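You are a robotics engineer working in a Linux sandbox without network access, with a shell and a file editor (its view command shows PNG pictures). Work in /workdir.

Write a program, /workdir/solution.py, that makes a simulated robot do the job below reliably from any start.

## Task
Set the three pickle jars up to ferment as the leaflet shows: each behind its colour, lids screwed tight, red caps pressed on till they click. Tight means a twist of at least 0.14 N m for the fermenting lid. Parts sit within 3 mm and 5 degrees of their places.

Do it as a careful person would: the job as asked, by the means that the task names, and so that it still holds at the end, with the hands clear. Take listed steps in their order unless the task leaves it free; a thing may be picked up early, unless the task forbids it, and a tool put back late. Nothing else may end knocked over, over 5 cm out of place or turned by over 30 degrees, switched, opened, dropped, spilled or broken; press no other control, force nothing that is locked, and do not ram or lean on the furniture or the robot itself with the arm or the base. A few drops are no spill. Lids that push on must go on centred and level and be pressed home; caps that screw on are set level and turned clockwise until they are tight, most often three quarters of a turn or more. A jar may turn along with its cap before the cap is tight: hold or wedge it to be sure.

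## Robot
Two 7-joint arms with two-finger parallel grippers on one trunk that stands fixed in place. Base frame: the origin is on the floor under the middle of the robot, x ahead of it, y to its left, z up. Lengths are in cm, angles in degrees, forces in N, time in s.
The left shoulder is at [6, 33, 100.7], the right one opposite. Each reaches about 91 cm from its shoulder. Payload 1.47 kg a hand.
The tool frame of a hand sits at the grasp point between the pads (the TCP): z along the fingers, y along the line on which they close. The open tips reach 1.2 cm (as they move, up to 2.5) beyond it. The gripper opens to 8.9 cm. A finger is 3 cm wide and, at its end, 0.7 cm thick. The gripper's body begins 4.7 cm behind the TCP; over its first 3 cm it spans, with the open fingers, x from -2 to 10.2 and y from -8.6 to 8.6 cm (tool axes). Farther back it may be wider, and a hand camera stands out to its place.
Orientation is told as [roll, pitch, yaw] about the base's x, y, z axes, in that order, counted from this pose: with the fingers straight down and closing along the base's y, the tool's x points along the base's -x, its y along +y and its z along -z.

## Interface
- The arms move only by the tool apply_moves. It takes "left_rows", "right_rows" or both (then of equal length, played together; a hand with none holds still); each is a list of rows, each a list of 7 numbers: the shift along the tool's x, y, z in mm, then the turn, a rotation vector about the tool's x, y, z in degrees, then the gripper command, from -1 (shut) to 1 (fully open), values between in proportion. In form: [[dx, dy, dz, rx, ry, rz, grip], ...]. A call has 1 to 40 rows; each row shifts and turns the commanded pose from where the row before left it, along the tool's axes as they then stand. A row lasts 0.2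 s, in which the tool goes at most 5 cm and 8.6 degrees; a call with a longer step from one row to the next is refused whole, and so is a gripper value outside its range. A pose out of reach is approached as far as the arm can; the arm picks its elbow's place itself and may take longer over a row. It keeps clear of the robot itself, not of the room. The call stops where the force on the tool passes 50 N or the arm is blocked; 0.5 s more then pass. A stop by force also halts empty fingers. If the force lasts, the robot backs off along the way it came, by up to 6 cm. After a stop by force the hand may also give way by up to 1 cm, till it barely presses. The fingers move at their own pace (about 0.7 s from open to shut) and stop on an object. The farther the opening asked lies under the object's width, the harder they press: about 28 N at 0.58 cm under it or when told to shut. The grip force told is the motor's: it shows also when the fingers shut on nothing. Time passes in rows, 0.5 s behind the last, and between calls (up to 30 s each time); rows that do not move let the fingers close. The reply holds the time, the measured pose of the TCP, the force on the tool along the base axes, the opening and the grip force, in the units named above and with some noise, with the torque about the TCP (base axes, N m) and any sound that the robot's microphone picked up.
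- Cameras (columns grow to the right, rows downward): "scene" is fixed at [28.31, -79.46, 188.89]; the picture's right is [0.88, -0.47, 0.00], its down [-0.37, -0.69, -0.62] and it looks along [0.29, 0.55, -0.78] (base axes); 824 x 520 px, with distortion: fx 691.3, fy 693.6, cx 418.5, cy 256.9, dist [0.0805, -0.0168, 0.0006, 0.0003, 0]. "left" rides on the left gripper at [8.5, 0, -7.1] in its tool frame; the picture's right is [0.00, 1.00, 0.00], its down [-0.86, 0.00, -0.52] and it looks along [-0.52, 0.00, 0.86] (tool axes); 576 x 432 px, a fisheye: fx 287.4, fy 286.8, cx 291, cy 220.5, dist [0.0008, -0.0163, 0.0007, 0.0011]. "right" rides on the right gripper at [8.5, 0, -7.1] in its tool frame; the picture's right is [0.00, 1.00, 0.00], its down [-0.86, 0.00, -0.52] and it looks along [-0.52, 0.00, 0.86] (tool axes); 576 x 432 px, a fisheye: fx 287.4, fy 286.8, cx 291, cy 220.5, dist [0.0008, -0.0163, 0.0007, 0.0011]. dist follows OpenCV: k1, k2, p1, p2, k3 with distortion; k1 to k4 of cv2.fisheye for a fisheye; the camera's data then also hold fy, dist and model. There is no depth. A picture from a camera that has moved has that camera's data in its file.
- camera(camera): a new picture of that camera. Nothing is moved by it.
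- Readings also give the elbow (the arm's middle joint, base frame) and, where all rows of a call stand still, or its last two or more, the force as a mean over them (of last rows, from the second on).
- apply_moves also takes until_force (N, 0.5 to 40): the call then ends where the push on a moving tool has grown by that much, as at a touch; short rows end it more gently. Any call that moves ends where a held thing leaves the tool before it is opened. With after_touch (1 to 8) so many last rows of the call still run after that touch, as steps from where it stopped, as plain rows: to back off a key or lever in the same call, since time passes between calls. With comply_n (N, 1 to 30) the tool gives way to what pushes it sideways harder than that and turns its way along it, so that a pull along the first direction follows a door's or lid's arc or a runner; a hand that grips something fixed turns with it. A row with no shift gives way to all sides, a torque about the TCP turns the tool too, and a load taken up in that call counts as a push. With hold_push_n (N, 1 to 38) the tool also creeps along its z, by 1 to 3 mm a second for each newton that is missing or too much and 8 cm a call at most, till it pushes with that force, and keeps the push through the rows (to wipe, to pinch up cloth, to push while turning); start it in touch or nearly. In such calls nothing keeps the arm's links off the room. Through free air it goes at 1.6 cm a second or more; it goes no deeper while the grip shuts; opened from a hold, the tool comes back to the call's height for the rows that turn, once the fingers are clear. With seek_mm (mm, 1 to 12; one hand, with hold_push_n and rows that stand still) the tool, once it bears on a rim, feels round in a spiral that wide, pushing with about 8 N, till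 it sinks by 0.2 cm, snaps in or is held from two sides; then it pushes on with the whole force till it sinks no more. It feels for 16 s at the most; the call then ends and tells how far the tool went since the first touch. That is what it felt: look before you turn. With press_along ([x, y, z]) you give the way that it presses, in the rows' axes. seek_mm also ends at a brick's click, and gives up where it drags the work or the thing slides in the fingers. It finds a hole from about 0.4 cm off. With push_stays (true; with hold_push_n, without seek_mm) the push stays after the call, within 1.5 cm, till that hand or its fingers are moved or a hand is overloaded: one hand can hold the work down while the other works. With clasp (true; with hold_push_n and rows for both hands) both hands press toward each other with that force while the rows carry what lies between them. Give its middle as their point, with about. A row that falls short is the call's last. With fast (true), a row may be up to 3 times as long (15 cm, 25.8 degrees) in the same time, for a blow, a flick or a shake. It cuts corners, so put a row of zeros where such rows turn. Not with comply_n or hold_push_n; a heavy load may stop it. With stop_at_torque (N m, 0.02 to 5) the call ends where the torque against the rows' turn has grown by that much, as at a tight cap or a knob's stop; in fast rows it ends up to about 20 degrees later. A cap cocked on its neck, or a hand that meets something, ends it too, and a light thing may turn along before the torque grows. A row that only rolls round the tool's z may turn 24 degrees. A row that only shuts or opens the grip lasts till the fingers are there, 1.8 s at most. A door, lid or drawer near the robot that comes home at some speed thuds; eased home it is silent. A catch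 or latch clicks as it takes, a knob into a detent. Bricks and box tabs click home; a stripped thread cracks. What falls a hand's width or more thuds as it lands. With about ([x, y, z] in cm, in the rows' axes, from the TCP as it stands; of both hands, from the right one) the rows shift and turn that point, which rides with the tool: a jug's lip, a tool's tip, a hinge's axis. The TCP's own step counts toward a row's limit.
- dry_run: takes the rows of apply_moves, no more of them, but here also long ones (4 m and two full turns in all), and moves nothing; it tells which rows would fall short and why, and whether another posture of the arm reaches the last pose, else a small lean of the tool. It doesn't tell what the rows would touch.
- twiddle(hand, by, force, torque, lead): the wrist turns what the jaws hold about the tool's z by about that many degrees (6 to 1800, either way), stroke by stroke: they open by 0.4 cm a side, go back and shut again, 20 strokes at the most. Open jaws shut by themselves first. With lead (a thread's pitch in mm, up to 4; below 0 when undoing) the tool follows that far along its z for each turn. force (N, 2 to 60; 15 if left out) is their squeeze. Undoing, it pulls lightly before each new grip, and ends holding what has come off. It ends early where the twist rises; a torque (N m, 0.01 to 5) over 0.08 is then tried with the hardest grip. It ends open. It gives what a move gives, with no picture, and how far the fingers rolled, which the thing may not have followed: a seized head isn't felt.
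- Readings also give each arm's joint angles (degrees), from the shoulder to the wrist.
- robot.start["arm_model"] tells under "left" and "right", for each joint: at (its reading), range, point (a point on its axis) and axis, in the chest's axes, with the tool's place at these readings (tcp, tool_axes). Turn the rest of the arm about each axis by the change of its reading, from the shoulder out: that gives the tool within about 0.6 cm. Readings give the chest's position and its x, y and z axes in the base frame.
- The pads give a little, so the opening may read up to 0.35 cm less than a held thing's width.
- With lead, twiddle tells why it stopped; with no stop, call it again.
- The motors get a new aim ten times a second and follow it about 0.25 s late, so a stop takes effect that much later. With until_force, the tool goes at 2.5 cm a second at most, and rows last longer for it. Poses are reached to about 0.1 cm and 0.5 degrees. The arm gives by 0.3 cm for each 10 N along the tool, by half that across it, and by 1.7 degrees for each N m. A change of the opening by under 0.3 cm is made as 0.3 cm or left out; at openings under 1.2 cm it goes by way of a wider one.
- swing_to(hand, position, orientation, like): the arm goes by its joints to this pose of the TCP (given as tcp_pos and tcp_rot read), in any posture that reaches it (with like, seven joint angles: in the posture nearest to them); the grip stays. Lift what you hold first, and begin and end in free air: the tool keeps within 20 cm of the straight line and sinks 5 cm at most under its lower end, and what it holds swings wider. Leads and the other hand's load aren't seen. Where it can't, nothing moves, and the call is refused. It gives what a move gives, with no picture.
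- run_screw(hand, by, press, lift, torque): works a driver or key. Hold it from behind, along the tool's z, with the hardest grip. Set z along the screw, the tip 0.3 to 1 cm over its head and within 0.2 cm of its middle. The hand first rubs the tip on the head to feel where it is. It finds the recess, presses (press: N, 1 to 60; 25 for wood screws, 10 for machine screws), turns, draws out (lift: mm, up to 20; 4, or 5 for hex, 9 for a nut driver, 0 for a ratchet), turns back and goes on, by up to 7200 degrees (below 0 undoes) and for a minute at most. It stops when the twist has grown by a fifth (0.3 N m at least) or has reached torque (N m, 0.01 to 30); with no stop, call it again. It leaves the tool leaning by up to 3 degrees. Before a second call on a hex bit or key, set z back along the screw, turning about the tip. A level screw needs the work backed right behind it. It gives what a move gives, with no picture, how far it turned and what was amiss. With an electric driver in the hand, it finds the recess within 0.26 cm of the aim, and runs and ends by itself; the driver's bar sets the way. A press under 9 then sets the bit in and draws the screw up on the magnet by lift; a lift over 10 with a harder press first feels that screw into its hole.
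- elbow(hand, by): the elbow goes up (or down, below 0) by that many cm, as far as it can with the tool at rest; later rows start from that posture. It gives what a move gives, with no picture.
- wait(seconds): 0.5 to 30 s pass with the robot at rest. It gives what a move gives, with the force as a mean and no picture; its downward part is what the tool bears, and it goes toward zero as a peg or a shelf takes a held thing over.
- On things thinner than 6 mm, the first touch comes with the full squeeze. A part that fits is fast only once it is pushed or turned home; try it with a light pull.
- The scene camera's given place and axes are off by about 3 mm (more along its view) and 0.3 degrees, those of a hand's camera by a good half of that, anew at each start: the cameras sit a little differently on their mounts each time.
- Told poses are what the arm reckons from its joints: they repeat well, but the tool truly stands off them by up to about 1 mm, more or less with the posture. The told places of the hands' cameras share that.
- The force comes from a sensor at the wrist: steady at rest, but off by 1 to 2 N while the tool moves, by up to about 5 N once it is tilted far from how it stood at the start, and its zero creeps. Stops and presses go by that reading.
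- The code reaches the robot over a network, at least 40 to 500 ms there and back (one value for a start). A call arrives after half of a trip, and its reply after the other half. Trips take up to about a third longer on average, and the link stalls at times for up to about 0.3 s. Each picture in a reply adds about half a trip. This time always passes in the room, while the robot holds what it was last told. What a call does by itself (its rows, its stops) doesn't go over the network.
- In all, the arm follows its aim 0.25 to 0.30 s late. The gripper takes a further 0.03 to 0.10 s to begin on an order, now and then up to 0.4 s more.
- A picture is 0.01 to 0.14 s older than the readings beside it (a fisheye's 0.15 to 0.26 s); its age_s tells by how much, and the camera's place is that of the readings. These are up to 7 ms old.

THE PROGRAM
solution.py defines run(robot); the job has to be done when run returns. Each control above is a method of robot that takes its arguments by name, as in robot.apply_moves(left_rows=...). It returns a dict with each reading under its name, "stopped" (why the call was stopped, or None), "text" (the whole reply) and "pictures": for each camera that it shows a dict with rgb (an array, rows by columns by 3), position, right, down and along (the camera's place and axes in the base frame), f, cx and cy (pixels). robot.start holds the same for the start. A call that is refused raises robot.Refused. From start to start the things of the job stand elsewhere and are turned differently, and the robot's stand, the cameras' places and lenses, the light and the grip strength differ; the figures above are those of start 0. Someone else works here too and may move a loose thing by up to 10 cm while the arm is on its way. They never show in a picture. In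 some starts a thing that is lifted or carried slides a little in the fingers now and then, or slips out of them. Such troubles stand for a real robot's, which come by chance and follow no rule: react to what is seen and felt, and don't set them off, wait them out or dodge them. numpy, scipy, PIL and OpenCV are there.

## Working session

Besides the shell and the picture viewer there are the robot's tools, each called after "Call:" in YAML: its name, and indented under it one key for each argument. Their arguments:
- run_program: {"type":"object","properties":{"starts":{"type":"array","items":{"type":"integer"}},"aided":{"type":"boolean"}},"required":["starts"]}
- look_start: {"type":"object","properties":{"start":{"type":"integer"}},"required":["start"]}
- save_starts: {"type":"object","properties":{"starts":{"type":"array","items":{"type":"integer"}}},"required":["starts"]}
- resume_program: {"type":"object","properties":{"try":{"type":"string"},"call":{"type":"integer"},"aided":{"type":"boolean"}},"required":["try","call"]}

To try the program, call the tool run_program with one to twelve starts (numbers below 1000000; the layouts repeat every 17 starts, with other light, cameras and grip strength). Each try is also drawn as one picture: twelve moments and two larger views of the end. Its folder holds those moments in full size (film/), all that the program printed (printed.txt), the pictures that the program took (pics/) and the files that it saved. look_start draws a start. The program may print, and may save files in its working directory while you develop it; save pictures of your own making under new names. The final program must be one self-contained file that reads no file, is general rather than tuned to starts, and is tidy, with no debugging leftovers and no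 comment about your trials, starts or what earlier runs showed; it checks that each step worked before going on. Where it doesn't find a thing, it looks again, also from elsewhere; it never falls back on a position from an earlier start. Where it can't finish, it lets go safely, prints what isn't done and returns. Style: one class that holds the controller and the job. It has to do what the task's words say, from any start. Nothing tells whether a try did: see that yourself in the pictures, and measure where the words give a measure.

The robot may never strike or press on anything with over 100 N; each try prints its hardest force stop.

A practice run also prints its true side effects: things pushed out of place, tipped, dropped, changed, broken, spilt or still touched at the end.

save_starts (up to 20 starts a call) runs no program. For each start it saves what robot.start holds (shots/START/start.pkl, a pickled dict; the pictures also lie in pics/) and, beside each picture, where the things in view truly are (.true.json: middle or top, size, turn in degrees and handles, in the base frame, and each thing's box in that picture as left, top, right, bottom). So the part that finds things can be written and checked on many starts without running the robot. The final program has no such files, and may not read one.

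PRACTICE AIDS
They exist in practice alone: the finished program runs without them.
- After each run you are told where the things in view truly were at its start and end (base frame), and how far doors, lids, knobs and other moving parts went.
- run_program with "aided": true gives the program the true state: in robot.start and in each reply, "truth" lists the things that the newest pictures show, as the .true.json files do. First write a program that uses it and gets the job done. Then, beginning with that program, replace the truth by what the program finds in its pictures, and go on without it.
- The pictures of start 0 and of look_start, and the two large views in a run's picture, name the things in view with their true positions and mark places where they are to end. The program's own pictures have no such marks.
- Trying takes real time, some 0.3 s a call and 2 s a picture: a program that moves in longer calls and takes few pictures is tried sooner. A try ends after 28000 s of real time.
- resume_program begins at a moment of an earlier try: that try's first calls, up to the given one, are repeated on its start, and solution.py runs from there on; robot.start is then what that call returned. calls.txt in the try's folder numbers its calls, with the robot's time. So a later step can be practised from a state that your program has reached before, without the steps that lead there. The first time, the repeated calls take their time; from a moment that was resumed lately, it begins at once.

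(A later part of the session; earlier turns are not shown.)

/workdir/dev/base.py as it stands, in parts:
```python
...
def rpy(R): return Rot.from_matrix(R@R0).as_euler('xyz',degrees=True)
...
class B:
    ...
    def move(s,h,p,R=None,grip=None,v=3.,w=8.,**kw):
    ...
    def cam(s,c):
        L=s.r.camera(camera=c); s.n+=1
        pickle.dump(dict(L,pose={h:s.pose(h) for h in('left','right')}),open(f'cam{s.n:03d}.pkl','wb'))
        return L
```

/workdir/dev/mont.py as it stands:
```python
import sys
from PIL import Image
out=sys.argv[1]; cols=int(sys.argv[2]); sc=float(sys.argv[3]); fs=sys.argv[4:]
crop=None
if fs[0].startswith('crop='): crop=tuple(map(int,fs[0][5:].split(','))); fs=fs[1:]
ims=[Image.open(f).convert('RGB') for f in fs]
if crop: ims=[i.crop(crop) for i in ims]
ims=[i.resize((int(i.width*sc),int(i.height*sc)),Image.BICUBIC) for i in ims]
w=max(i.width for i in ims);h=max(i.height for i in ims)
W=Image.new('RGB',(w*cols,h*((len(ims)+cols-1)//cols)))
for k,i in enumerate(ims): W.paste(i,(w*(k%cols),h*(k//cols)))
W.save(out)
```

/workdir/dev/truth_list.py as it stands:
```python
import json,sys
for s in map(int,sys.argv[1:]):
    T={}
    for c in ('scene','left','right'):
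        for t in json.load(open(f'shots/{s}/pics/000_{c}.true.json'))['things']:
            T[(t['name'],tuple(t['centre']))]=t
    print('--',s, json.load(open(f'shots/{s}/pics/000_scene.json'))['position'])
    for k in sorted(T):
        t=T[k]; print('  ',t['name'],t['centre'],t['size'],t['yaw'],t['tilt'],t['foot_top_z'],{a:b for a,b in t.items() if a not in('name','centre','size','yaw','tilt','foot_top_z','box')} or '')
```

View /workdir/dev/a.png

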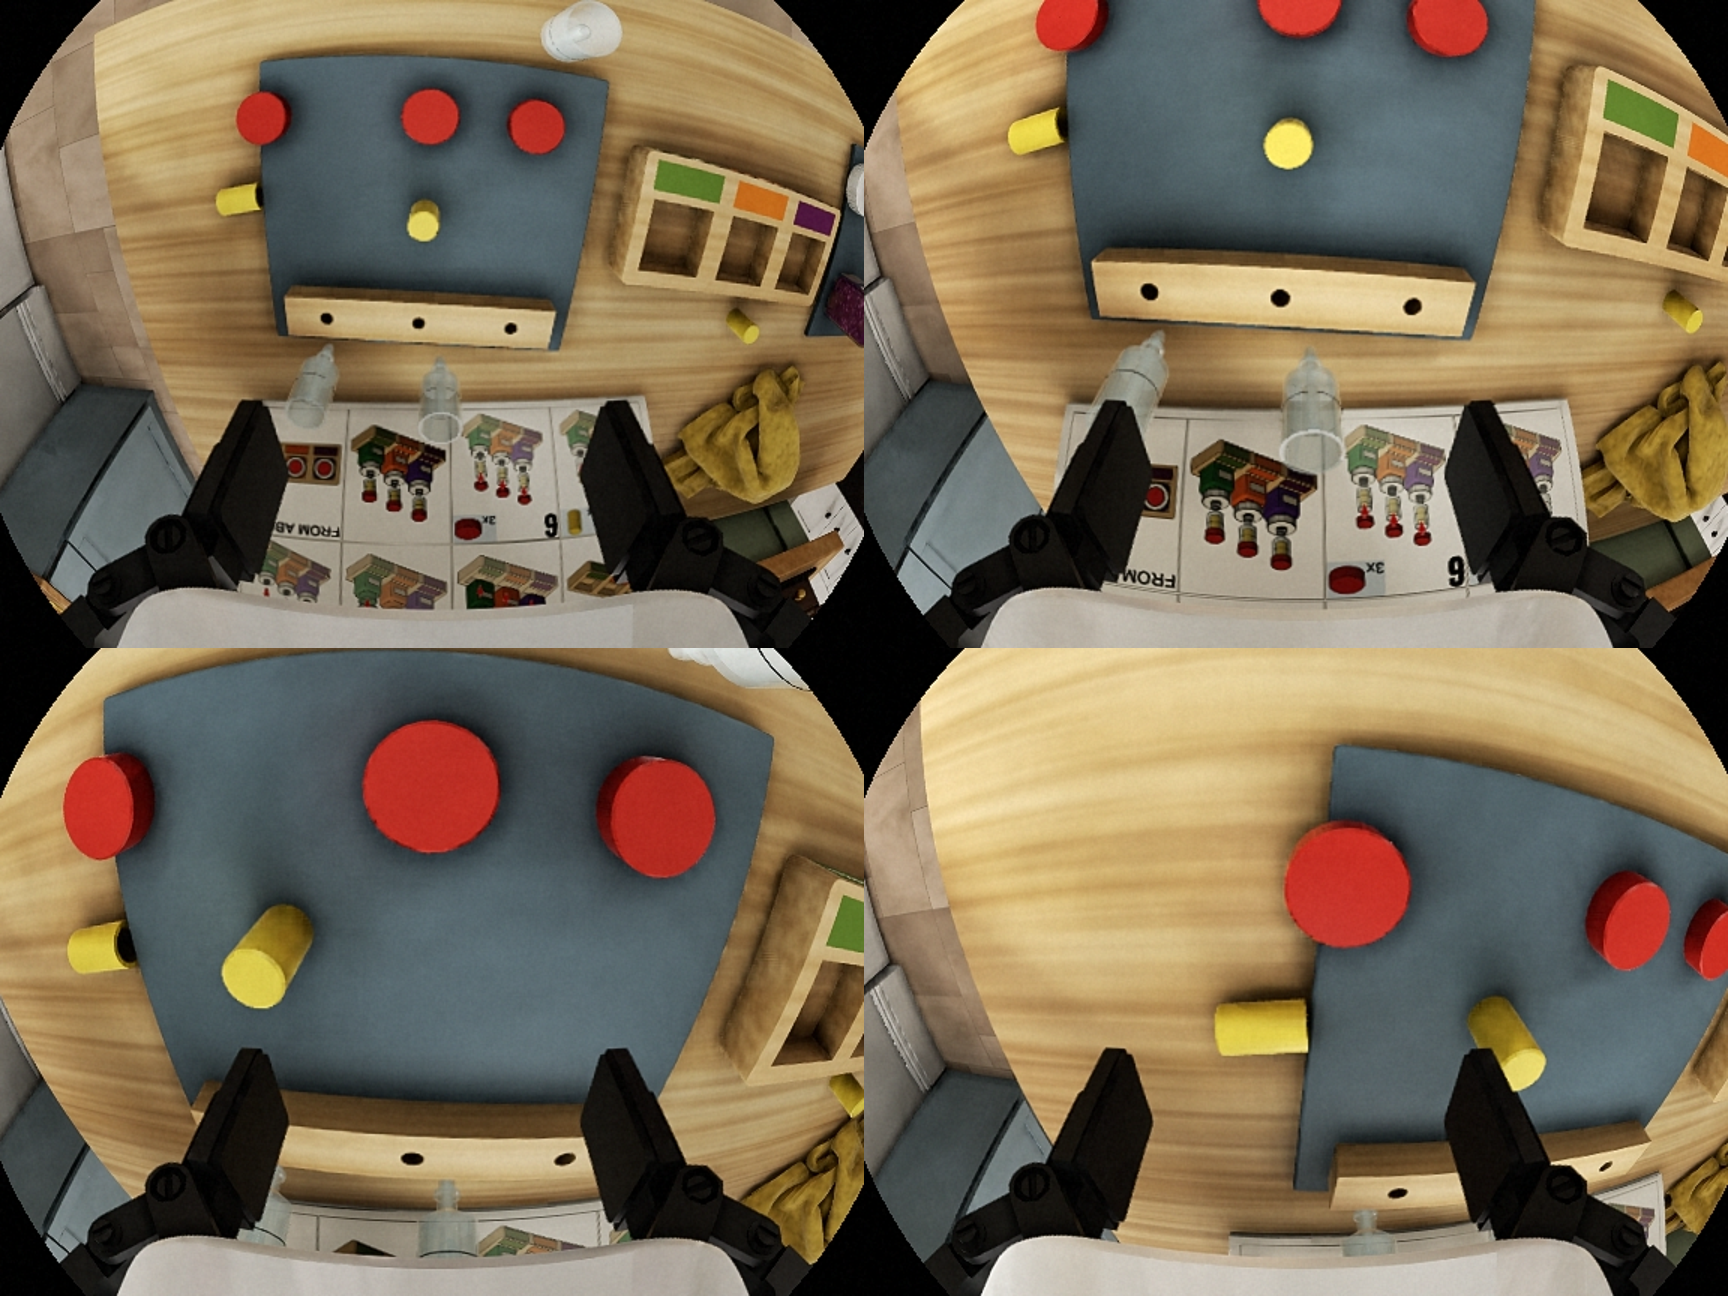

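View /workdir/dev/b.png

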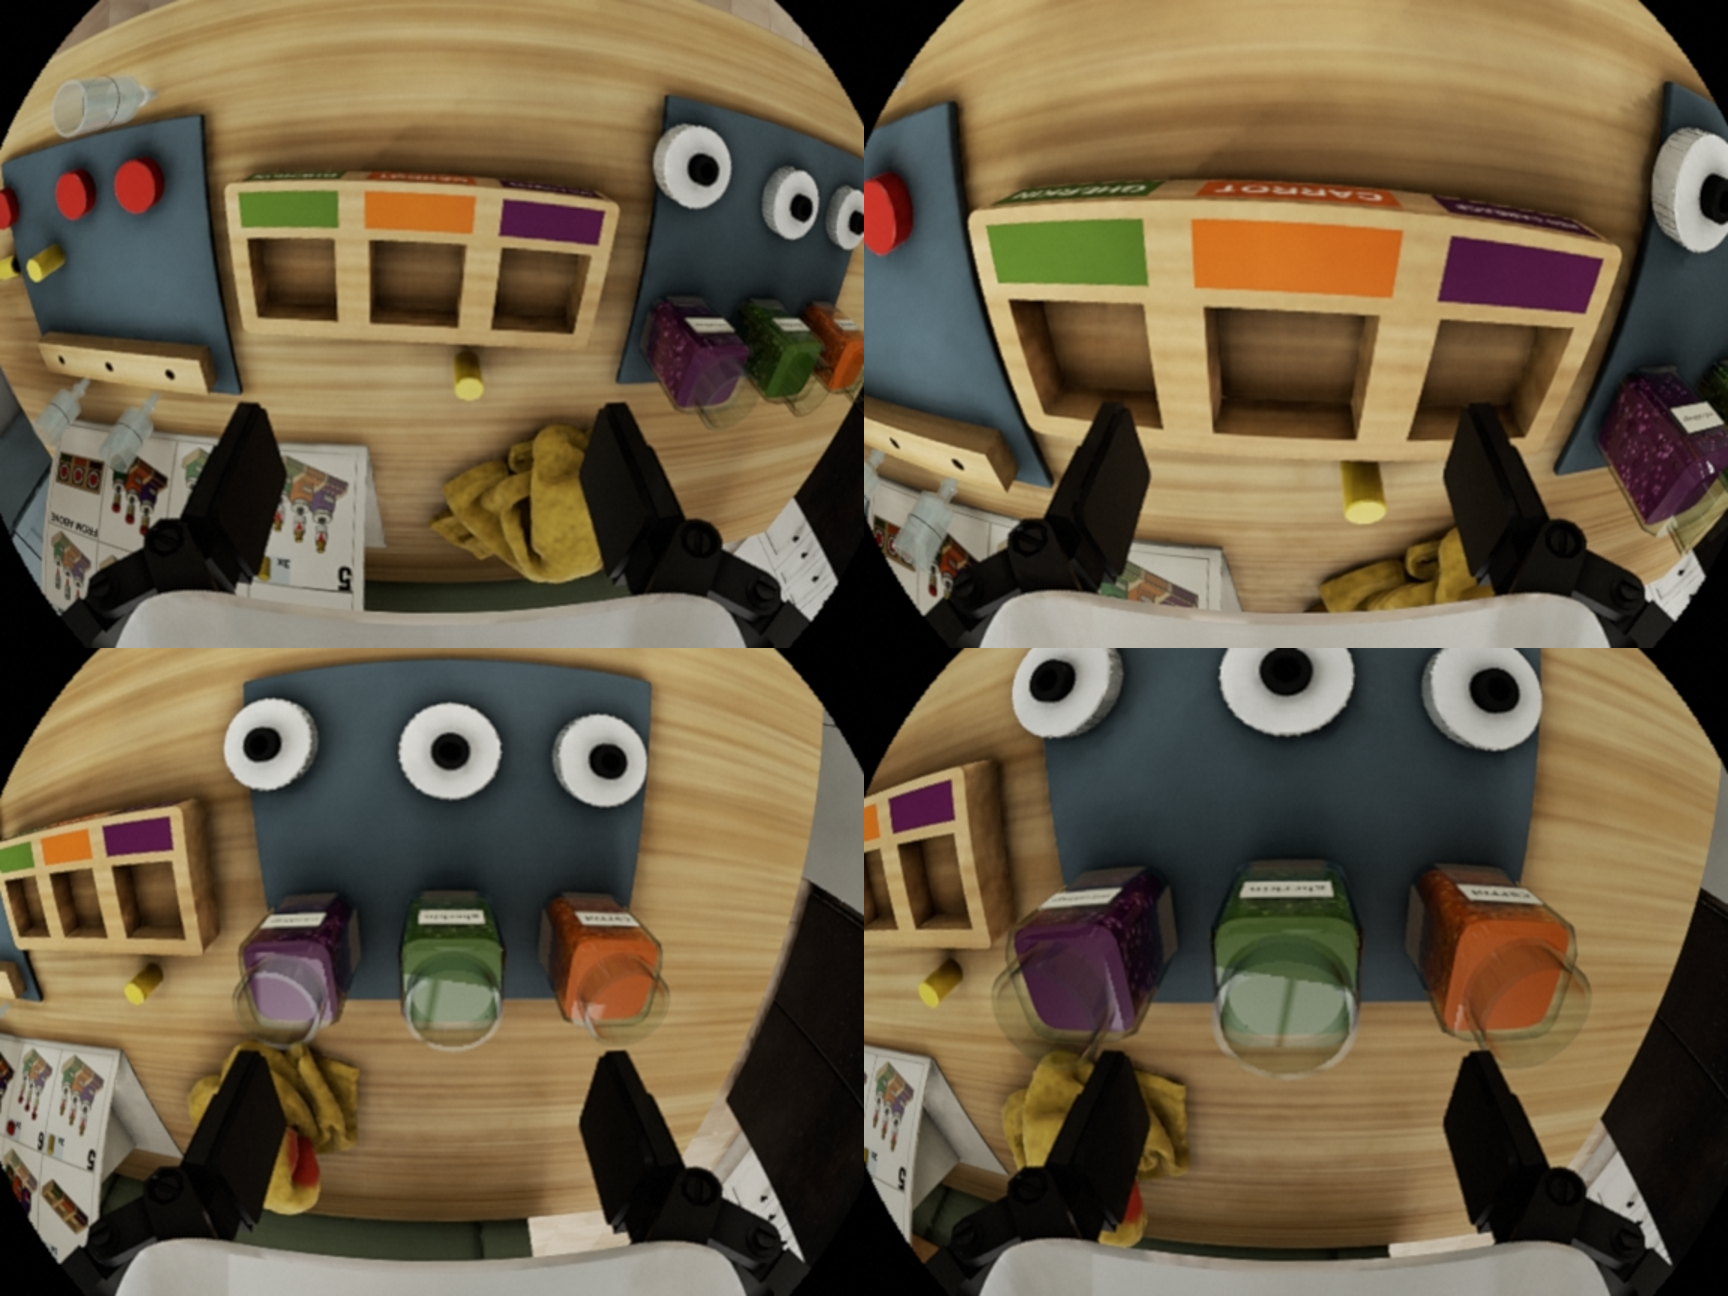

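View /workdir/dev/c.png

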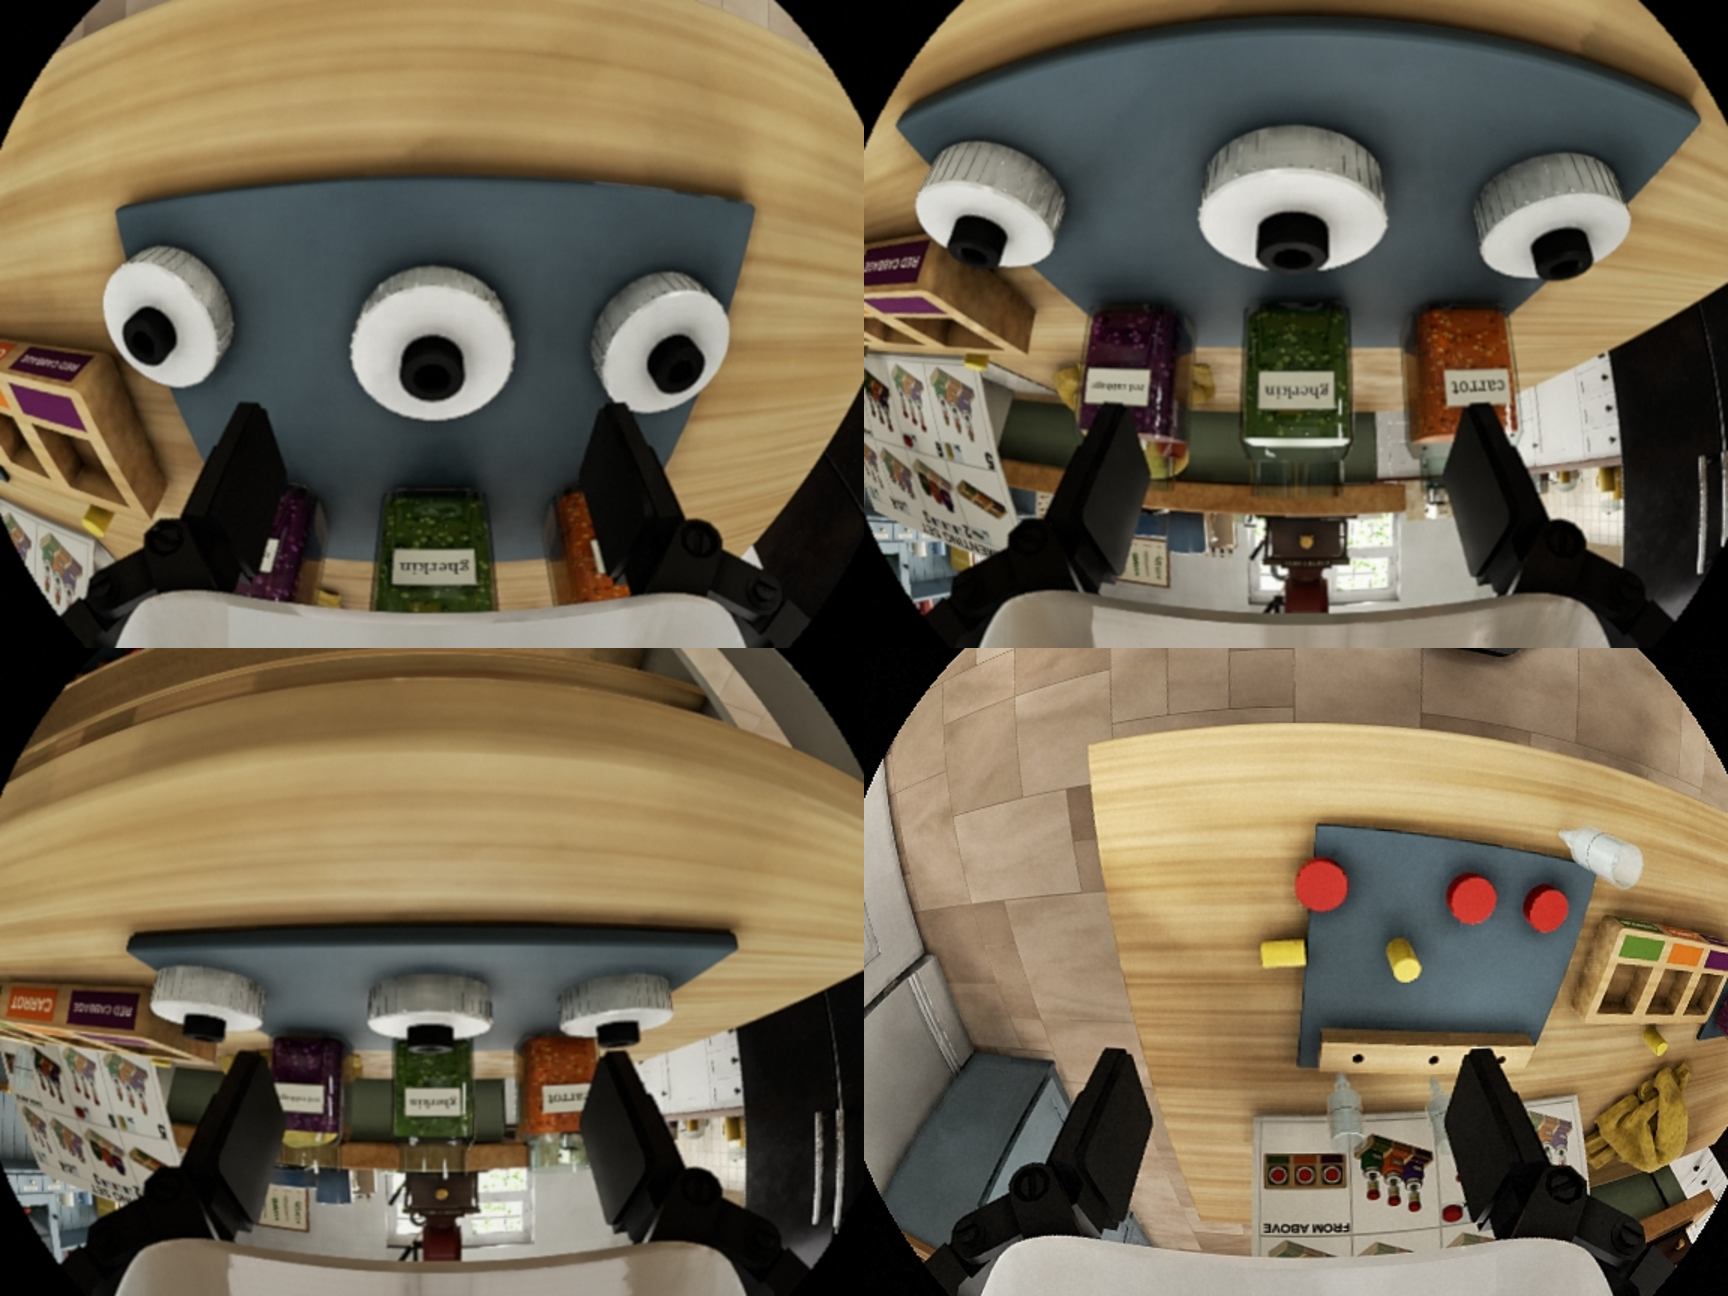

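Call:
save_starts:
  starts: [17,18,34,35,23,25]

```text
shots/17: start.pkl, pics/000_scene.true.json, pics/000_right.true.json, pics/000_left.true.json
shots/18: start.pkl, pics/000_scene.true.json, pics/000_right.true.json, pics/000_left.true.json
shots/34: start.pkl, pics/000_scene.true.json, pics/000_right.true.json, pics/000_left.true.json
shots/35: start.pkl, pics/000_scene.true.json, pics/000_right.true.json, pics/000_left.true.json
shots/23: start.pkl, pics/000_scene.true.json, pics/000_right.true.json, pics/000_left.true.json
shots/25: start.pkl, pics/000_scene.true.json, pics/000_right.true.json, pics/000_left.true.json
```

```bash
cd /workdir; for s in 17 34 18; do python3 dev/truth_list.py $s | cut -c1-60 | egrep -- "--|airlock|stand"; done; python3 -c "
import pickle,numpy as np
for s in list(range(19))+[34,35]:
    d=pickle.load(open(f'shots/{s}/start.pkl','rb'))
    p=d['pictures']['left'];q=d['pictures']['right']
    print(s,d['chest position'],d['left_tcp_pos'],d['left_tcp_rot'][2],d['right_tcp_pos'],d['right_tcp_rot'][2],p['f'],q['f'],p['cx'],p['cy'],p['rgb'].shape[:2],d['left_joint angles'][6],d['right_joint angles'][6])
"; pip list 2>/dev/null | head -50; which gcc g++ cc
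```

```text
-- 17 [18.58, -78.34, 164.34]
   airlock [56.6, -18.3, 78.7] [3.4, 3.4, 9.4] -41.0 0 [74.0
   airlock [83.0, -36.7, 78.7] [3.4, 3.4, 9.4] -30.0 0 [74.0
   airlock [84.2, -26.4, 78.7] [3.4, 3.4, 9.4] 172.0 0 [74.0
   airlock float [68.2, -42.4, 75.0] [2.2, 2.2, 3.6] -178.0 
   airlock float [70.1, -27.6, 76.8] [2.2, 2.2, 3.6] -94.0 0
   airlock float [79.6, 4.5, 75.8] [2.2, 2.2, 3.6] -83.0 0 [
   jar stand [70.0, 0.9, 75.7] [25.0, 11.0, 3.4] -93.0 0 [74
-- 34 [45.62, -57.03, 166.09]
   airlock [56.6, -18.3, 78.7] [3.4, 3.4, 9.4] -41.0 0 [74.0
   airlock [83.0, -36.7, 78.7] [3.4, 3.4, 9.4] -30.0 0 [74.0
   airlock [84.2, -26.4, 78.7] [3.4, 3.4, 9.4] 172.0 0 [74.0
   airlock float [68.2, -42.4, 75.0] [2.2, 2.2, 3.6] -178.0 
   airlock float [70.1, -27.6, 76.8] [2.2, 2.2, 3.6] -94.0 0
   airlock float [79.6, 4.5, 75.8] [2.2, 2.2, 3.6] -83.0 0 [
   jar stand [70.0, 0.9, 75.7] [25.0, 11.0, 3.4] -93.0 0 [74
-- 18 [26.72, -65.19, 193.28]
   airlock [57.2, -8.8, 78.7] [3.4, 3.4, 9.4] 79.0 0 [74.0, 
   airlock [70.6, -13.9, 76.7] [3.4, 3.4, 9.4] 95.0 90 [74.3
   airlock [86.5, -21.2, 75.7] [3.4, 3.4, 9.4] 55.0 91 [73.9
   airlock float [53.1, -17.3, 75.8] [2.2, 2.2, 3.6] -91.0 0
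   airlock float [68.0, -10.2, 76.8] [2.2, 2.2, 3.6] -100.0 
   airlock float [72.8, -27.2, 75.1] [2.2, 2.2, 3.6] 170.0 9
   jar stand [69.3, 17.7, 75.7] [25.0, 11.0, 3.4] -89.0 0 [7
0 [-0.0, -0.01, 100.71] [43.86, 14.79, 104.86] -0.1 [47.11, -31.42, 99.09] 0.1 287.4 287.4 291.0 220.5 (432, 576) -151.9 -154.2
1 [0.02, -0.01, 100.71] [40.72, 21.98, 105.51] 0.2 [43.62, -15.52, 106.24] 0.0 287.4 287.4 291.0 220.5 (432, 576) -156.2 -140.0
2 [-0.0, 0.01, 100.7] [43.43, 15.99, 106.51] 0.0 [42.06, -19.34, 107.0] 0.0 287.4 287.4 291.0 220.5 (432, 576) -152.7 -139.2
3 [0.01, 0.01, 100.7] [38.01, 9.41, 108.32] 0.0 [39.99, -23.31, 107.56] 0.0 287.4 287.4 291.0 220.5 (432, 576) -140.6 -139.0
4 [0.02, -0.01, 100.71] [46.21, 2.85, 107.62] 0.1 [36.16, -28.8, 109.72] 0.2 287.4 287.4 291.0 220.5 (432, 576) -142.4 -148.7
5 [-0.0, 0.02, 100.69] [48.23, 22.92, 100.82] 0.3 [42.82, -17.72, 102.25] -0.1 287.4 287.4 291.0 220.5 (432, 576) -145.2 -139.5
6 [0.0, -0.01, 100.71] [45.22, 23.81, 107.06] 0.0 [43.64, -15.4, 105.22] 0.0 287.4 287.4 291.0 220.5 (432, 576) -153.1 -139.7
7 [-0.01, -0.01, 100.69] [43.83, 14.76, 98.86] 0.0 [43.05, -16.93, 103.26] 0.1 287.4 287.4 291.0 220.5 (432, 576) -152.1 -140.0
8 [-0.0, -0.0, 100.69] [43.81, 14.99, 100.94] 0.1 [41.22, -21.08, 108.78] 0.1 287.4 287.4 291.0 220.5 (432, 576) -152.1 -139.6
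9 [-0.02, -0.01, 100.7] [42.02, 19.4, 108.47] 0.1 [41.99, -19.6, 108.56] -0.1 287.4 287.4 291.0 220.5 (432, 576) -154.9 -139.6
10 [0.0, -0.01, 100.7] [44.73, 12.18, 105.27] 0.1 [56.67, -27.02, 98.77] 0.0 287.4 287.4 291.0 220.5 (432, 576) -150.2 -148.7
11 [0.01, 0.0, 100.71] [43.59, 15.53, 106.44] 0.0 [42.88, -17.48, 103.76] 0.0 287.4 287.4 291.0 220.5 (432, 576) -152.4 -139.8
12 [-0.0, -0.01, 100.7] [47.67, 13.26, 100.88] 0.1 [35.68, -16.2, 108.94] 0.0 287.4 287.4 291.0 220.5 (432, 576) -154.6 -137.6
13 [-0.01, 0.0, 100.69] [43.02, 17.05, 105.83] 0.1 [39.97, -23.34, 103.5] 0.0 287.4 287.4 291.0 220.5 (432, 576) -153.2 -138.1
14 [-0.0, 0.01, 100.69] [38.39, 7.71, 108.63] 0.0 [39.9, -23.46, 106.95] 0.0 287.4 287.4 291.0 220.5 (432, 576) -141.6 -138.9
15 [-0.0, 0.01, 100.7] [45.3, 9.29, 102.36] 0.0 [39.27, -24.59, 105.28] 0.1 287.4 287.4 291.0 220.5 (432, 576) -149.1 -139.0
16 [0.01, 0.01, 100.69] [44.46, 12.88, 105.99] 0.1 [49.35, -34.24, 99.95] 0.0 287.4 287.4 291.0 220.5 (432, 576) -150.7 -159.5
17 [-0.0, 0.0, 100.7] [44.02, 14.42, 101.89] 0.0 [31.01, -64.28, 103.06] 0.0 287.4 287.4 291.0 220.5 (432, 576) -151.8 137.3
18 [-0.0, 0.0, 100.7] [43.29, 16.33, 102.38] 0.0 [42.72, -17.82, 104.4] 0.0 287.4 287.4 291.0 220.5 (432, 576) -152.9 -138.7
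34 [-0.01, 0.0, 100.71] [44.8, 11.73, 103.73] 0.1 [49.07, -31.85, 99.0] 0.0 287.4 287.4 291.0 220.5 (432, 576) -149.9 -157.0
35 [0.01, -0.01, 100.7] [43.85, 24.18, 103.89] 0.0 [40.69, -21.9, 106.69] 0.0 287.4 287.4 291.0 220.5 (432, 576) -148.1 -139.0which: no gcc in (/usr/local/sbin:/usr/local/bin:/usr/sbin:/usr/bin:/sbin:/bin)
which: no g++ in (/usr/local/sbin:/usr/local/bin:/usr/sbin:/usr/bin:/sbin:/bin)
which: no cc in (/usr/local/sbin:/usr/local/bin:/usr/sbin:/usr/bin:/sbin:/bin)
```

```bash
cd /workdir; cat >> dev/base.py <<'E'
def aim(az,tilt,roll=0):
    return Rot.from_euler('ZYZ',[az,-tilt,-roll],degrees=True).as_matrix()@np.diag([1.,-1.,-1.])
def fk(m,q):
    R=np.eye(3);t=np.zeros(3);ax=[];pt=[]
    for i in range(7):
        a=R@np.array(m['axis'][i]);a/=np.linalg.norm(a);p=R@np.array(m['point'][i])+t
        ax.append(a);pt.append(p)
        Q=Rot.from_rotvec(a*np.radians(q[i]-m['at'][i])).as_matrix()
        R=Q@R;t=Q@(t-p)+p
    return R@np.array(m['tcp'])+t,R@np.array(m['tool_axes']).T,np.array(ax),np.array(pt)
def ik(m,p,R,q):
    q=np.array(q,float);p=np.array(p)-[0,0,100.7]
    for i in range(100):
        pc,Rc,ax,pt=fk(m,q)
        e=np.r_[(p-pc)/30,Rot.from_matrix(R@Rc.T).as_rotvec()]
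        J=np.c_[np.cross(ax,pc-pt)/30,ax].T
        dq=J.T@np.linalg.solve(J@J.T+.003*np.eye(6),e)
        q+=np.degrees(dq/max(1,abs(dq).max()/.2))
    return q,np.linalg.norm(e)
def swing(b,h,p,R,like=None):
    kw={} if like is None else dict(like=[float(x) for x in like])
    try:
        L=b.last=b.r.swing_to(hand=h,position=[float(x) for x in p],orientation=[float(x) for x in rpy(R)],**kw)
        print('swing',h,L[h+'_tcp_pos'],L[h+'_tcp_rot'],L[h+'_joint angles'],L[h+'_elbow'],L['stopped'],L['time'])
        return True
    except b.r.Refused as e: print('refused',e)
def home(b):
    for h,sg in (('left',1),('right',-1)):
        p=[60,30*sg,108];R=aim(0,20)
        q,e=ik(b.r.start['arm_model'][h],p,R,[0,-10,0,110,0,50,0]);print(q,e)
        swing(b,h,p,R,q)
E
cat dev/base.py > solution.py; cat >> solution.py <<'E'
def run(robot):
    b=B(robot); home(b)
    c=robot.start['pictures']['scene']; C,a,r,d=c['position'],c['along'],c['right'],c['down']
    R=Rot.from_matrix(np.array([np.cross(a,d),a,d]).T).as_matrix()
    Rz=Rot.from_euler('z',90,degrees=True).as_matrix()
    swing(b,'right',C+50*a+13*d,R@Rz@Rz); b.cam('scene')
    b.move('right',C+50*a+13*d,R@Rz); b.cam('scene')
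    b.move('right',C+30*a+5*d,R@Rz); b.cam('scene')
    for g in (.5,0,-.25,-.5,-1):
        b.move('right',C+30*a+5*d,R@Rz,grip=g); b.move('right',C+30*a+5*d,R@Rz); b.cam('scene')
    b.move('right',C+30*a+5*d,R@Rz@Rz); b.cam('scene')
E
python3 -c "
exec(open('dev/base.py').read())
d=pickle.load(open('shots/17/start.pkl','rb'));print(d['right_joint angles'])
for h,sg in (('left',1),('right',-1)): print(ik(d['arm_model'][h],[60,30*sg,108],aim(0,20),[0,-10,0,110,0,50,0]))
print(aim(0,20),aim(0,0,90))"
```

```text
[-14.8, -18.1, -32.0, 121.9, -9.8, 73.9, 137.3]
(array([  1.1013472 ,  -3.52610791,   2.44421367, 108.99310044,
        -1.31153766,  54.57950106,   4.1367559 ]), np.float64(1.224737258881376e-15))
(array([  1.09979905,  -3.54094467,   2.44646481, 109.01633061,
        -1.31644054,  54.55991785,   4.15074126]), np.float64(8.5791832617942e-16))
[[ 0.93969262  0.          0.34202014]
 [ 0.         -1.          0.        ]
 [ 0.34202014  0.         -0.93969262]] [[ 2.22044605e-16 -1.00000000e+00  0.00000000e+00]
 [-1.00000000e+00 -2.22044605e-16  0.00000000e+00]
 [ 0.00000000e+00  0.00000000e+00 -1.00000000e+00]]
```

Call:
run_program:
  starts: [2]

```text
start 2: the program ran to its end; ended at 38 s after 25 calls; force stops 0; side effects: none; picture: runs/004_start2/film.png
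truly, at the start (base frame, cm): jar stand middle [69.9, 16.2, 75.7], turned -72.0 degrees; red cabbage jar middle [76.4, 36.5, 80.0], turned -87.0 degrees; airlock middle [85.8, 4.5, 78.7], turned 34.0 degrees; airlock float middle [62.7, -27.2, 76.8], turned -167.0 degrees; carrot jar middle [75.5, 54.8, 80.0], turned -87.0 degrees; airlock middle [54.4, -27.4, 78.7], turned -132.0 degrees; airlock float middle [66.6, -15.5, 76.8], turned -84.0 degrees; gherkin jar middle [77.1, 46.4, 80.0], turned -20.0 degrees; airlock middle [71.8, -26.7, 76.7], turned 63.0 degrees; airlock float middle [55.6, 7.4, 75.8], turned -15.0 degrees; fermenting lid middle [63.5, 54.3, 76.3], turned -87.0 degrees; dust cap middle [58.2, -5.3, 75.7], turned 13.0 degrees; fermenting lid middle [64.0, 45.1, 76.3], turned -87.0 degrees; dust cap middle [58.7, -11.9, 75.7], turned -71.0 degrees; fermenting lid middle [64.4, 35.9, 76.3], turned -87.0 degrees; dust cap middle [60.1, -19.2, 75.7], turned 112.0 degrees
truly, at the end (base frame, cm): jar stand middle [69.9, 16.2, 75.7], turned -72.0 degrees; red cabbage jar middle [76.4, 36.5, 80.0], turned -87.0 degrees; airlock middle [85.8, 4.5, 78.7], turned 34.0 degrees; airlock float middle [62.7, -27.2, 76.8], turned -167.0 degrees; carrot jar middle [75.5, 54.8, 80.0], turned -87.0 degrees; airlock middle [54.4, -27.4, 78.7], turned -132.0 degrees; airlock float middle [66.6, -15.5, 76.8], turned -84.0 degrees; gherkin jar middle [77.1, 46.4, 80.0], turned -20.0 degrees; airlock middle [71.8, -26.7, 76.7], turned 63.0 degrees; airlock float middle [55.6, 7.4, 75.8], turned -15.0 degrees; fermenting lid middle [63.5, 54.3, 76.3], turned -87.0 degrees; dust cap middle [58.2, -5.3, 75.7], turned 13.0 degrees; fermenting lid middle [64.0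, 45.1, 76.3], turned -87.0 degrees; dust cap middle [58.7, -11.9, 75.7], turned -71.0 degrees; fermenting lid middle [64.4, 35.9, 76.3], turned -87.0 degrees; dust cap middle [60.1, -19.2, 75.7], turned 112.0 degrees
52363248363e-15
swing right [60.0, -30.03, 108.0] [0.3, 19.9, -180.0] [8.2, -3.4, -4.4, 108.9, -2.2, 54.8, 4.8] [9.5, -32.89, 130.3] None 8.0
swing right [56.56, -37.98, 101.41] [38.1, -0.1, 166.6] [28.2, 16.4, -21.1, 94.7, -29.6, 85.6, 27.0] [18.3, -28.51, 127.39] None 9.7
move right [ 56.56 -37.95 101.45] [   0.   -38.1 -103.4] -> [56.55, -38.02, 101.44] [0.2, -38.0, -103.5] F [0.0, -0.3, -0.7] T [-0.04, 0.02, -0.01] w 8.89 0.0 None 13.6 []
move right [ 54.06 -48.46 120.08] [   0.   -38.1 -103.4] -> [54.08, -48.34, 120.08] [-0.2, -38.3, -103.3] F [0.3, 0.1, -0.7] T [-0.08, 0.05, -0.03] w 8.89 0.1 None 16.8 []
move right [ 54.06 -48.46 120.08] [   0.   -38.1 -103.4] -> [54.03, -48.41, 120.09] [0.4, -37.9, -103.8] F [0.0, -0.4, -0.6] T [-0.02, 0.03, 0.01] w 6.7 0.1 None 18.9 []
move right [ 54.06 -48.46 120.08] [   0.   -38.1 -103.4] -> [54.13, -48.46, 120.09] [-0.2, -38.4, -103.3] F [-0.4, -0.2, -1.2] T [-0.08, -0.01, 0.03] w 6.7 0.1 None 20.0 []
move right [ 54.06 -48.46 120.08] [   0.   -38.1 -103.4] -> [54.02, -48.46, 120.13] [-0.2, -37.9, -103.4] F [0.2, -0.4, -0.9] T [-0.04, 0.05, -0.03] w 4.46 0.1 None 22.2 []
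move right [ 54.06 -48.46 120.08] [   0.   -38.1 -103.4] -> [54.03, -48.4, 120.05] [0.2, -38.2, -103.3] F [-0.4, 0.2, -0.7] T [-0.09, -0.02, 0.04] w 4.46 0.0 None 23.4 []
move right [ 54.06 -48.46 120.08] [   0.   -38.1 -103.4] -> [54.02, -48.47, 120.07] [0.1, -38.1, -103.4] F [0.0, -0.3, -0.8] T [-0.05, 0.02, -0.01] w 3.28 0.0 None 25.5 []
move right [ 54.06 -48.46 120.08] [   0.   -38.1 -103.4] -> [54.11, -48.49, 120.06] [0.1, -38.1, -103.4] F [-0.5, 0.0, -1.0] T [-0.11, -0.03, 0.05] w 3.28 0.1 None 26.6 []
move right [ 54.06 -48.46 120.08] [   0.   -38.1 -103.4] -> [54.04, -48.48, 120.18] [0.1, -38.1, -103.4] F [-0.1, -0.3, -0.8] T [-0.04, 0.02, 0.01] w 2.2 0.0 None 28.8 []
move right [ 54.06 -48.46 120.08] [   0.   -38.1 -103.4] -> [54.04, -48.48, 120.02] [-0.6, -38.1, -103.0] F [-0.1, -0.3, -0.7] T [-0.04, 0.02, 0.0] w 2.2 0.0 None 29.9 []
move right [ 54.06 -48.46 120.08] [   0.   -38.1 -103.4] -> [54.07, -48.38, 120.13] [0.1, -38.1, -103.4] F [0.0, -0.1, -1.0] T [-0.1, 0.04, -0.01] w 0.0 22.3 None 32.1 []
move right [ 54.06 -48.46 120.08] [   0.   -38.1 -103.4] -> [54.05, -48.5, 120.0] [0.1, -38.1, -104.0] F [0.2, -0.3, -0.8] T [-0.06, 0.05, -0.02] w 0.0 23.0 None 33.2 []
move right [ 54.06 -48.46 120.08] [ 38.1   0.  166.6] -> [54.06, -48.44, 120.13] [38.1, 0.4, 166.8] F [-0.6, 0.2, -0.7] T [-0.09, -0.04, 0.06] w 0.0 22.3 None 37.0 []
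```

```bash
cd /workdir; cat > dev/cam.py <<'E'
import numpy as np, cv2, pickle, json
def proj(c,P):
    P=np.asarray(P,float);M=np.array([c['right'],c['down'],c['along']]);q=(P-np.array(c['position']))@M.T;k=c['dist']
    if c['model']=='fisheye':
        r=np.hypot(q[...,0],q[...,1])+1e-12;t=np.arctan2(r,q[...,2]);td=t*(1+k[0]*t**2+k[1]*t**4+k[2]*t**6+k[3]*t**8)
        x,y=q[...,0]*td/r,q[...,1]*td/r
    else:
        a,b=q[...,0]/q[...,2],q[...,1]/q[...,2];r2=a*a+b*b;g=1+k[0]*r2+k[1]*r2**2+k[4]*r2**3
        x=a*g+2*k[2]*a*b+k[3]*(r2+2*a*a);y=b*g+k[2]*(r2+2*b*b)+2*k[3]*a*b
    return np.stack([c['f']*x+c['cx'],c['fy']*y+c['cy']],-1)
def ortho(c,o,u,v,ur,vr,s,step=1,gam=1.):
    U,V=np.meshgrid(np.arange(ur[0],ur[1],1/s),np.arange(vr[0],vr[1],1/s))
    m=proj(c,np.array(o)+U[...,None]*np.array(u)+V[...,None]*np.array(v)).astype(np.float32)
    im=cv2.remap(np.ascontiguousarray(c['rgb'][...,::-1]),m[...,0],m[...,1],cv2.INTER_CUBIC)
    im=(255*(im/255.)**gam).astype(np.uint8);ov=im.copy()
    if step:
      for a in np.arange(np.ceil(ur[0]/step)*step,ur[1],step):
        x=int(round((a-ur[0])*s));cv2.line(ov,(x,0),(x,9999),(0,0,255),1);cv2.putText(im,'%g'%a,(x,12),0,.4,(255,255,0))
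      for a in np.arange(np.ceil(vr[0]/step)*step,vr[1],step):
        y=int(round((a-vr[0])*s));cv2.line(ov,(0,y),(9999,y),(0,0,255),1);cv2.putText(im,'%g'%a,(0,y),0,.4,(255,255,0))
    return cv2.addWeighted(im,.75,ov,.25,0)
E
python3 -c "
exec(open('dev/cam.py').read())
def L(i):
    d=pickle.load(open(f'runs/004_start2/cam{i:03d}.pkl','rb'));return d['pictures']['scene'],*d['pose']['right']
c,p,R=L(1);a=ortho(c,p,R[:,0],R[:,2],(-14,16),(-30,4),26,2,.6)
c,p,R=L(2);b=ortho(c,p,R[:,1],R[:,2],(-14,14),(-30,4),26,2,.6)
cv2.imwrite('dev/a.png',np.hstack([a,b]))
o=[]
for i in (3,4,5,7,8,9):
    c,p,R=L(i);o.append(ortho(c,p,R[:,1 if i<9 else 0],R[:,2],(-9.5,3.5),(-8,4),42,1,.45))
cv2.imwrite('dev/b.png',np.vstack([np.hstack(o[:3]),np.hstack(o[3:])]))
"
```

```text
(no output)
```

View /workdir/dev/a.png

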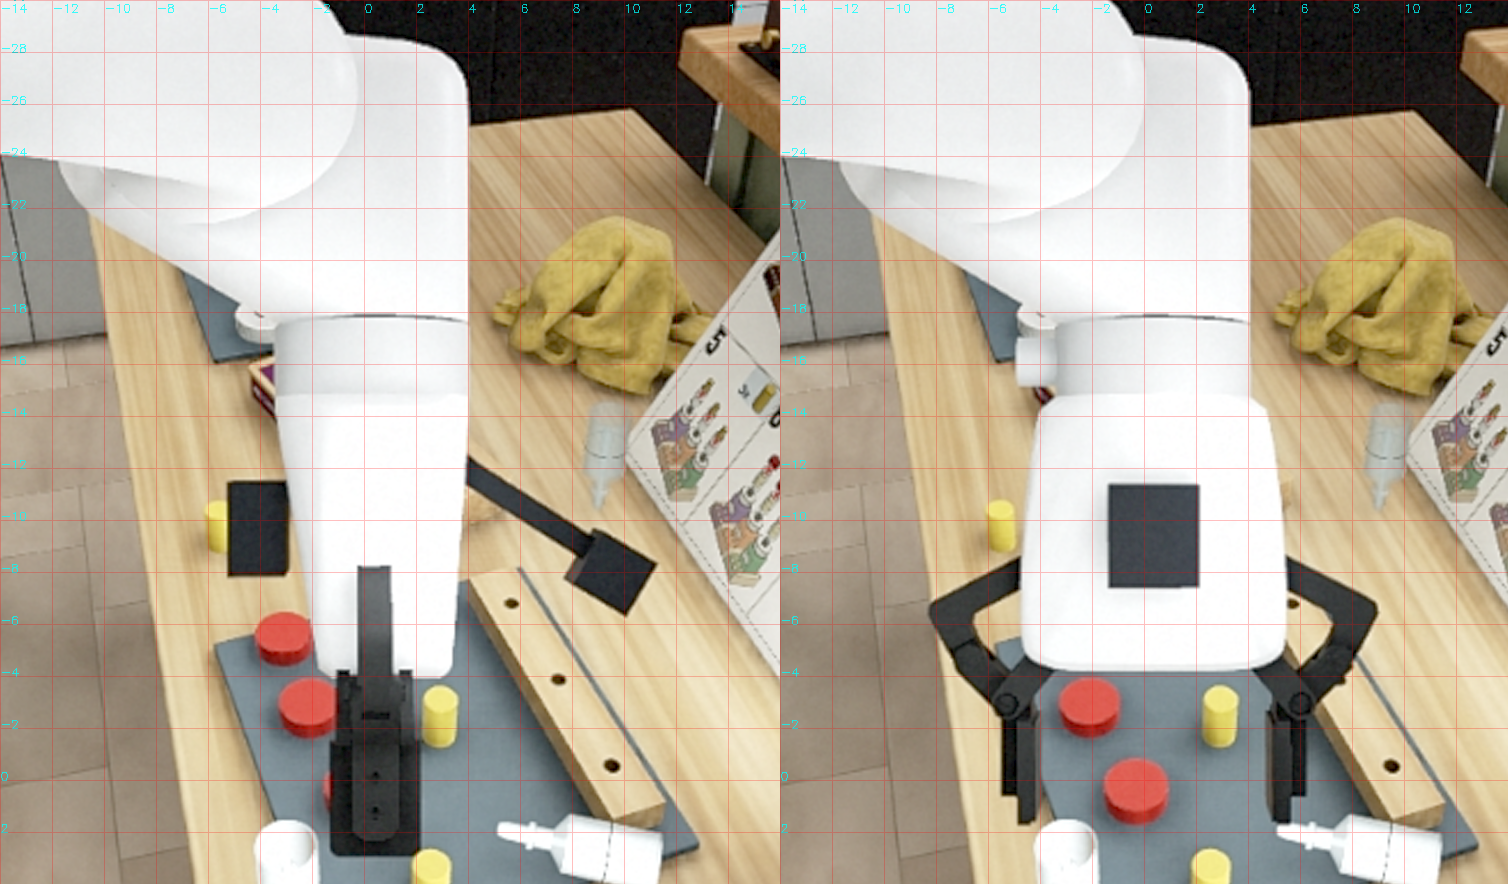

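View /workdir/dev/b.png

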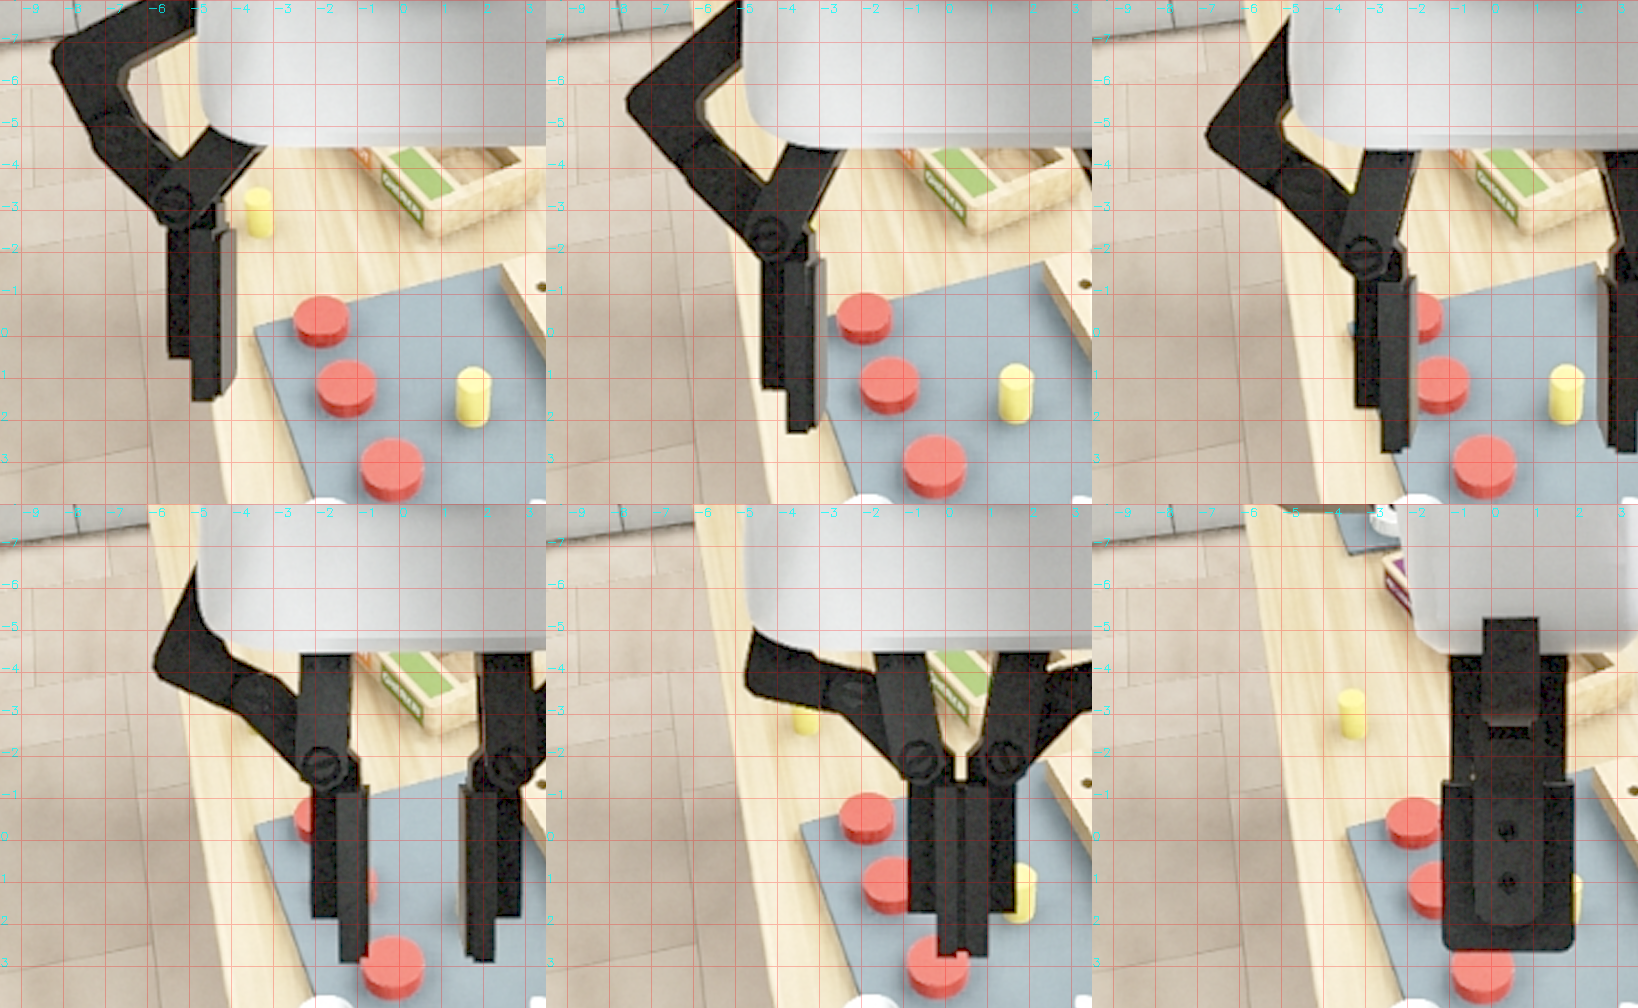

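```bash
cd /workdir
python3 -c "
exec(open('dev/cam.py').read())
def L(i,h='left'):
    return pickle.load(open(f'runs/002_start0/cam{i:03d}.pkl','rb'))['pictures'][h]
a=np.radians(-3);u=np.array([np.sin(a),-np.cos(a),0]);v=np.array([np.cos(a),np.sin(a),0])
cv2.imwrite('dev/a.png',np.vstack([ortho(L(i),[70,.9,77.4],u,v,(-13.5,13.5),(-6.2,6.2),52,1) for i in (13,14)]))
o=[ortho(L(18),[75.5,30.7,75],[0,1,0],[0,0,-1],(-4,4),(-11,1),50,1,.7),ortho(L(18),[72.6,30.65,75],[0,1,0],[0,0,-1],(-4,4),(-11,1),50,1,.7),ortho(L(19),[63.5,30.6,75],[0,1,0],[0,0,-1],(-4,4),(-11,1),50,1,.6),ortho(L(5,'right'),[84.2,-26.4,74],[-.2,.98,0],[0,0,-1],(-4,4),(-11,1),50,1)]
cv2.imwrite('dev/b.png',np.hstack(o))
"
```

```text
(no output)
```

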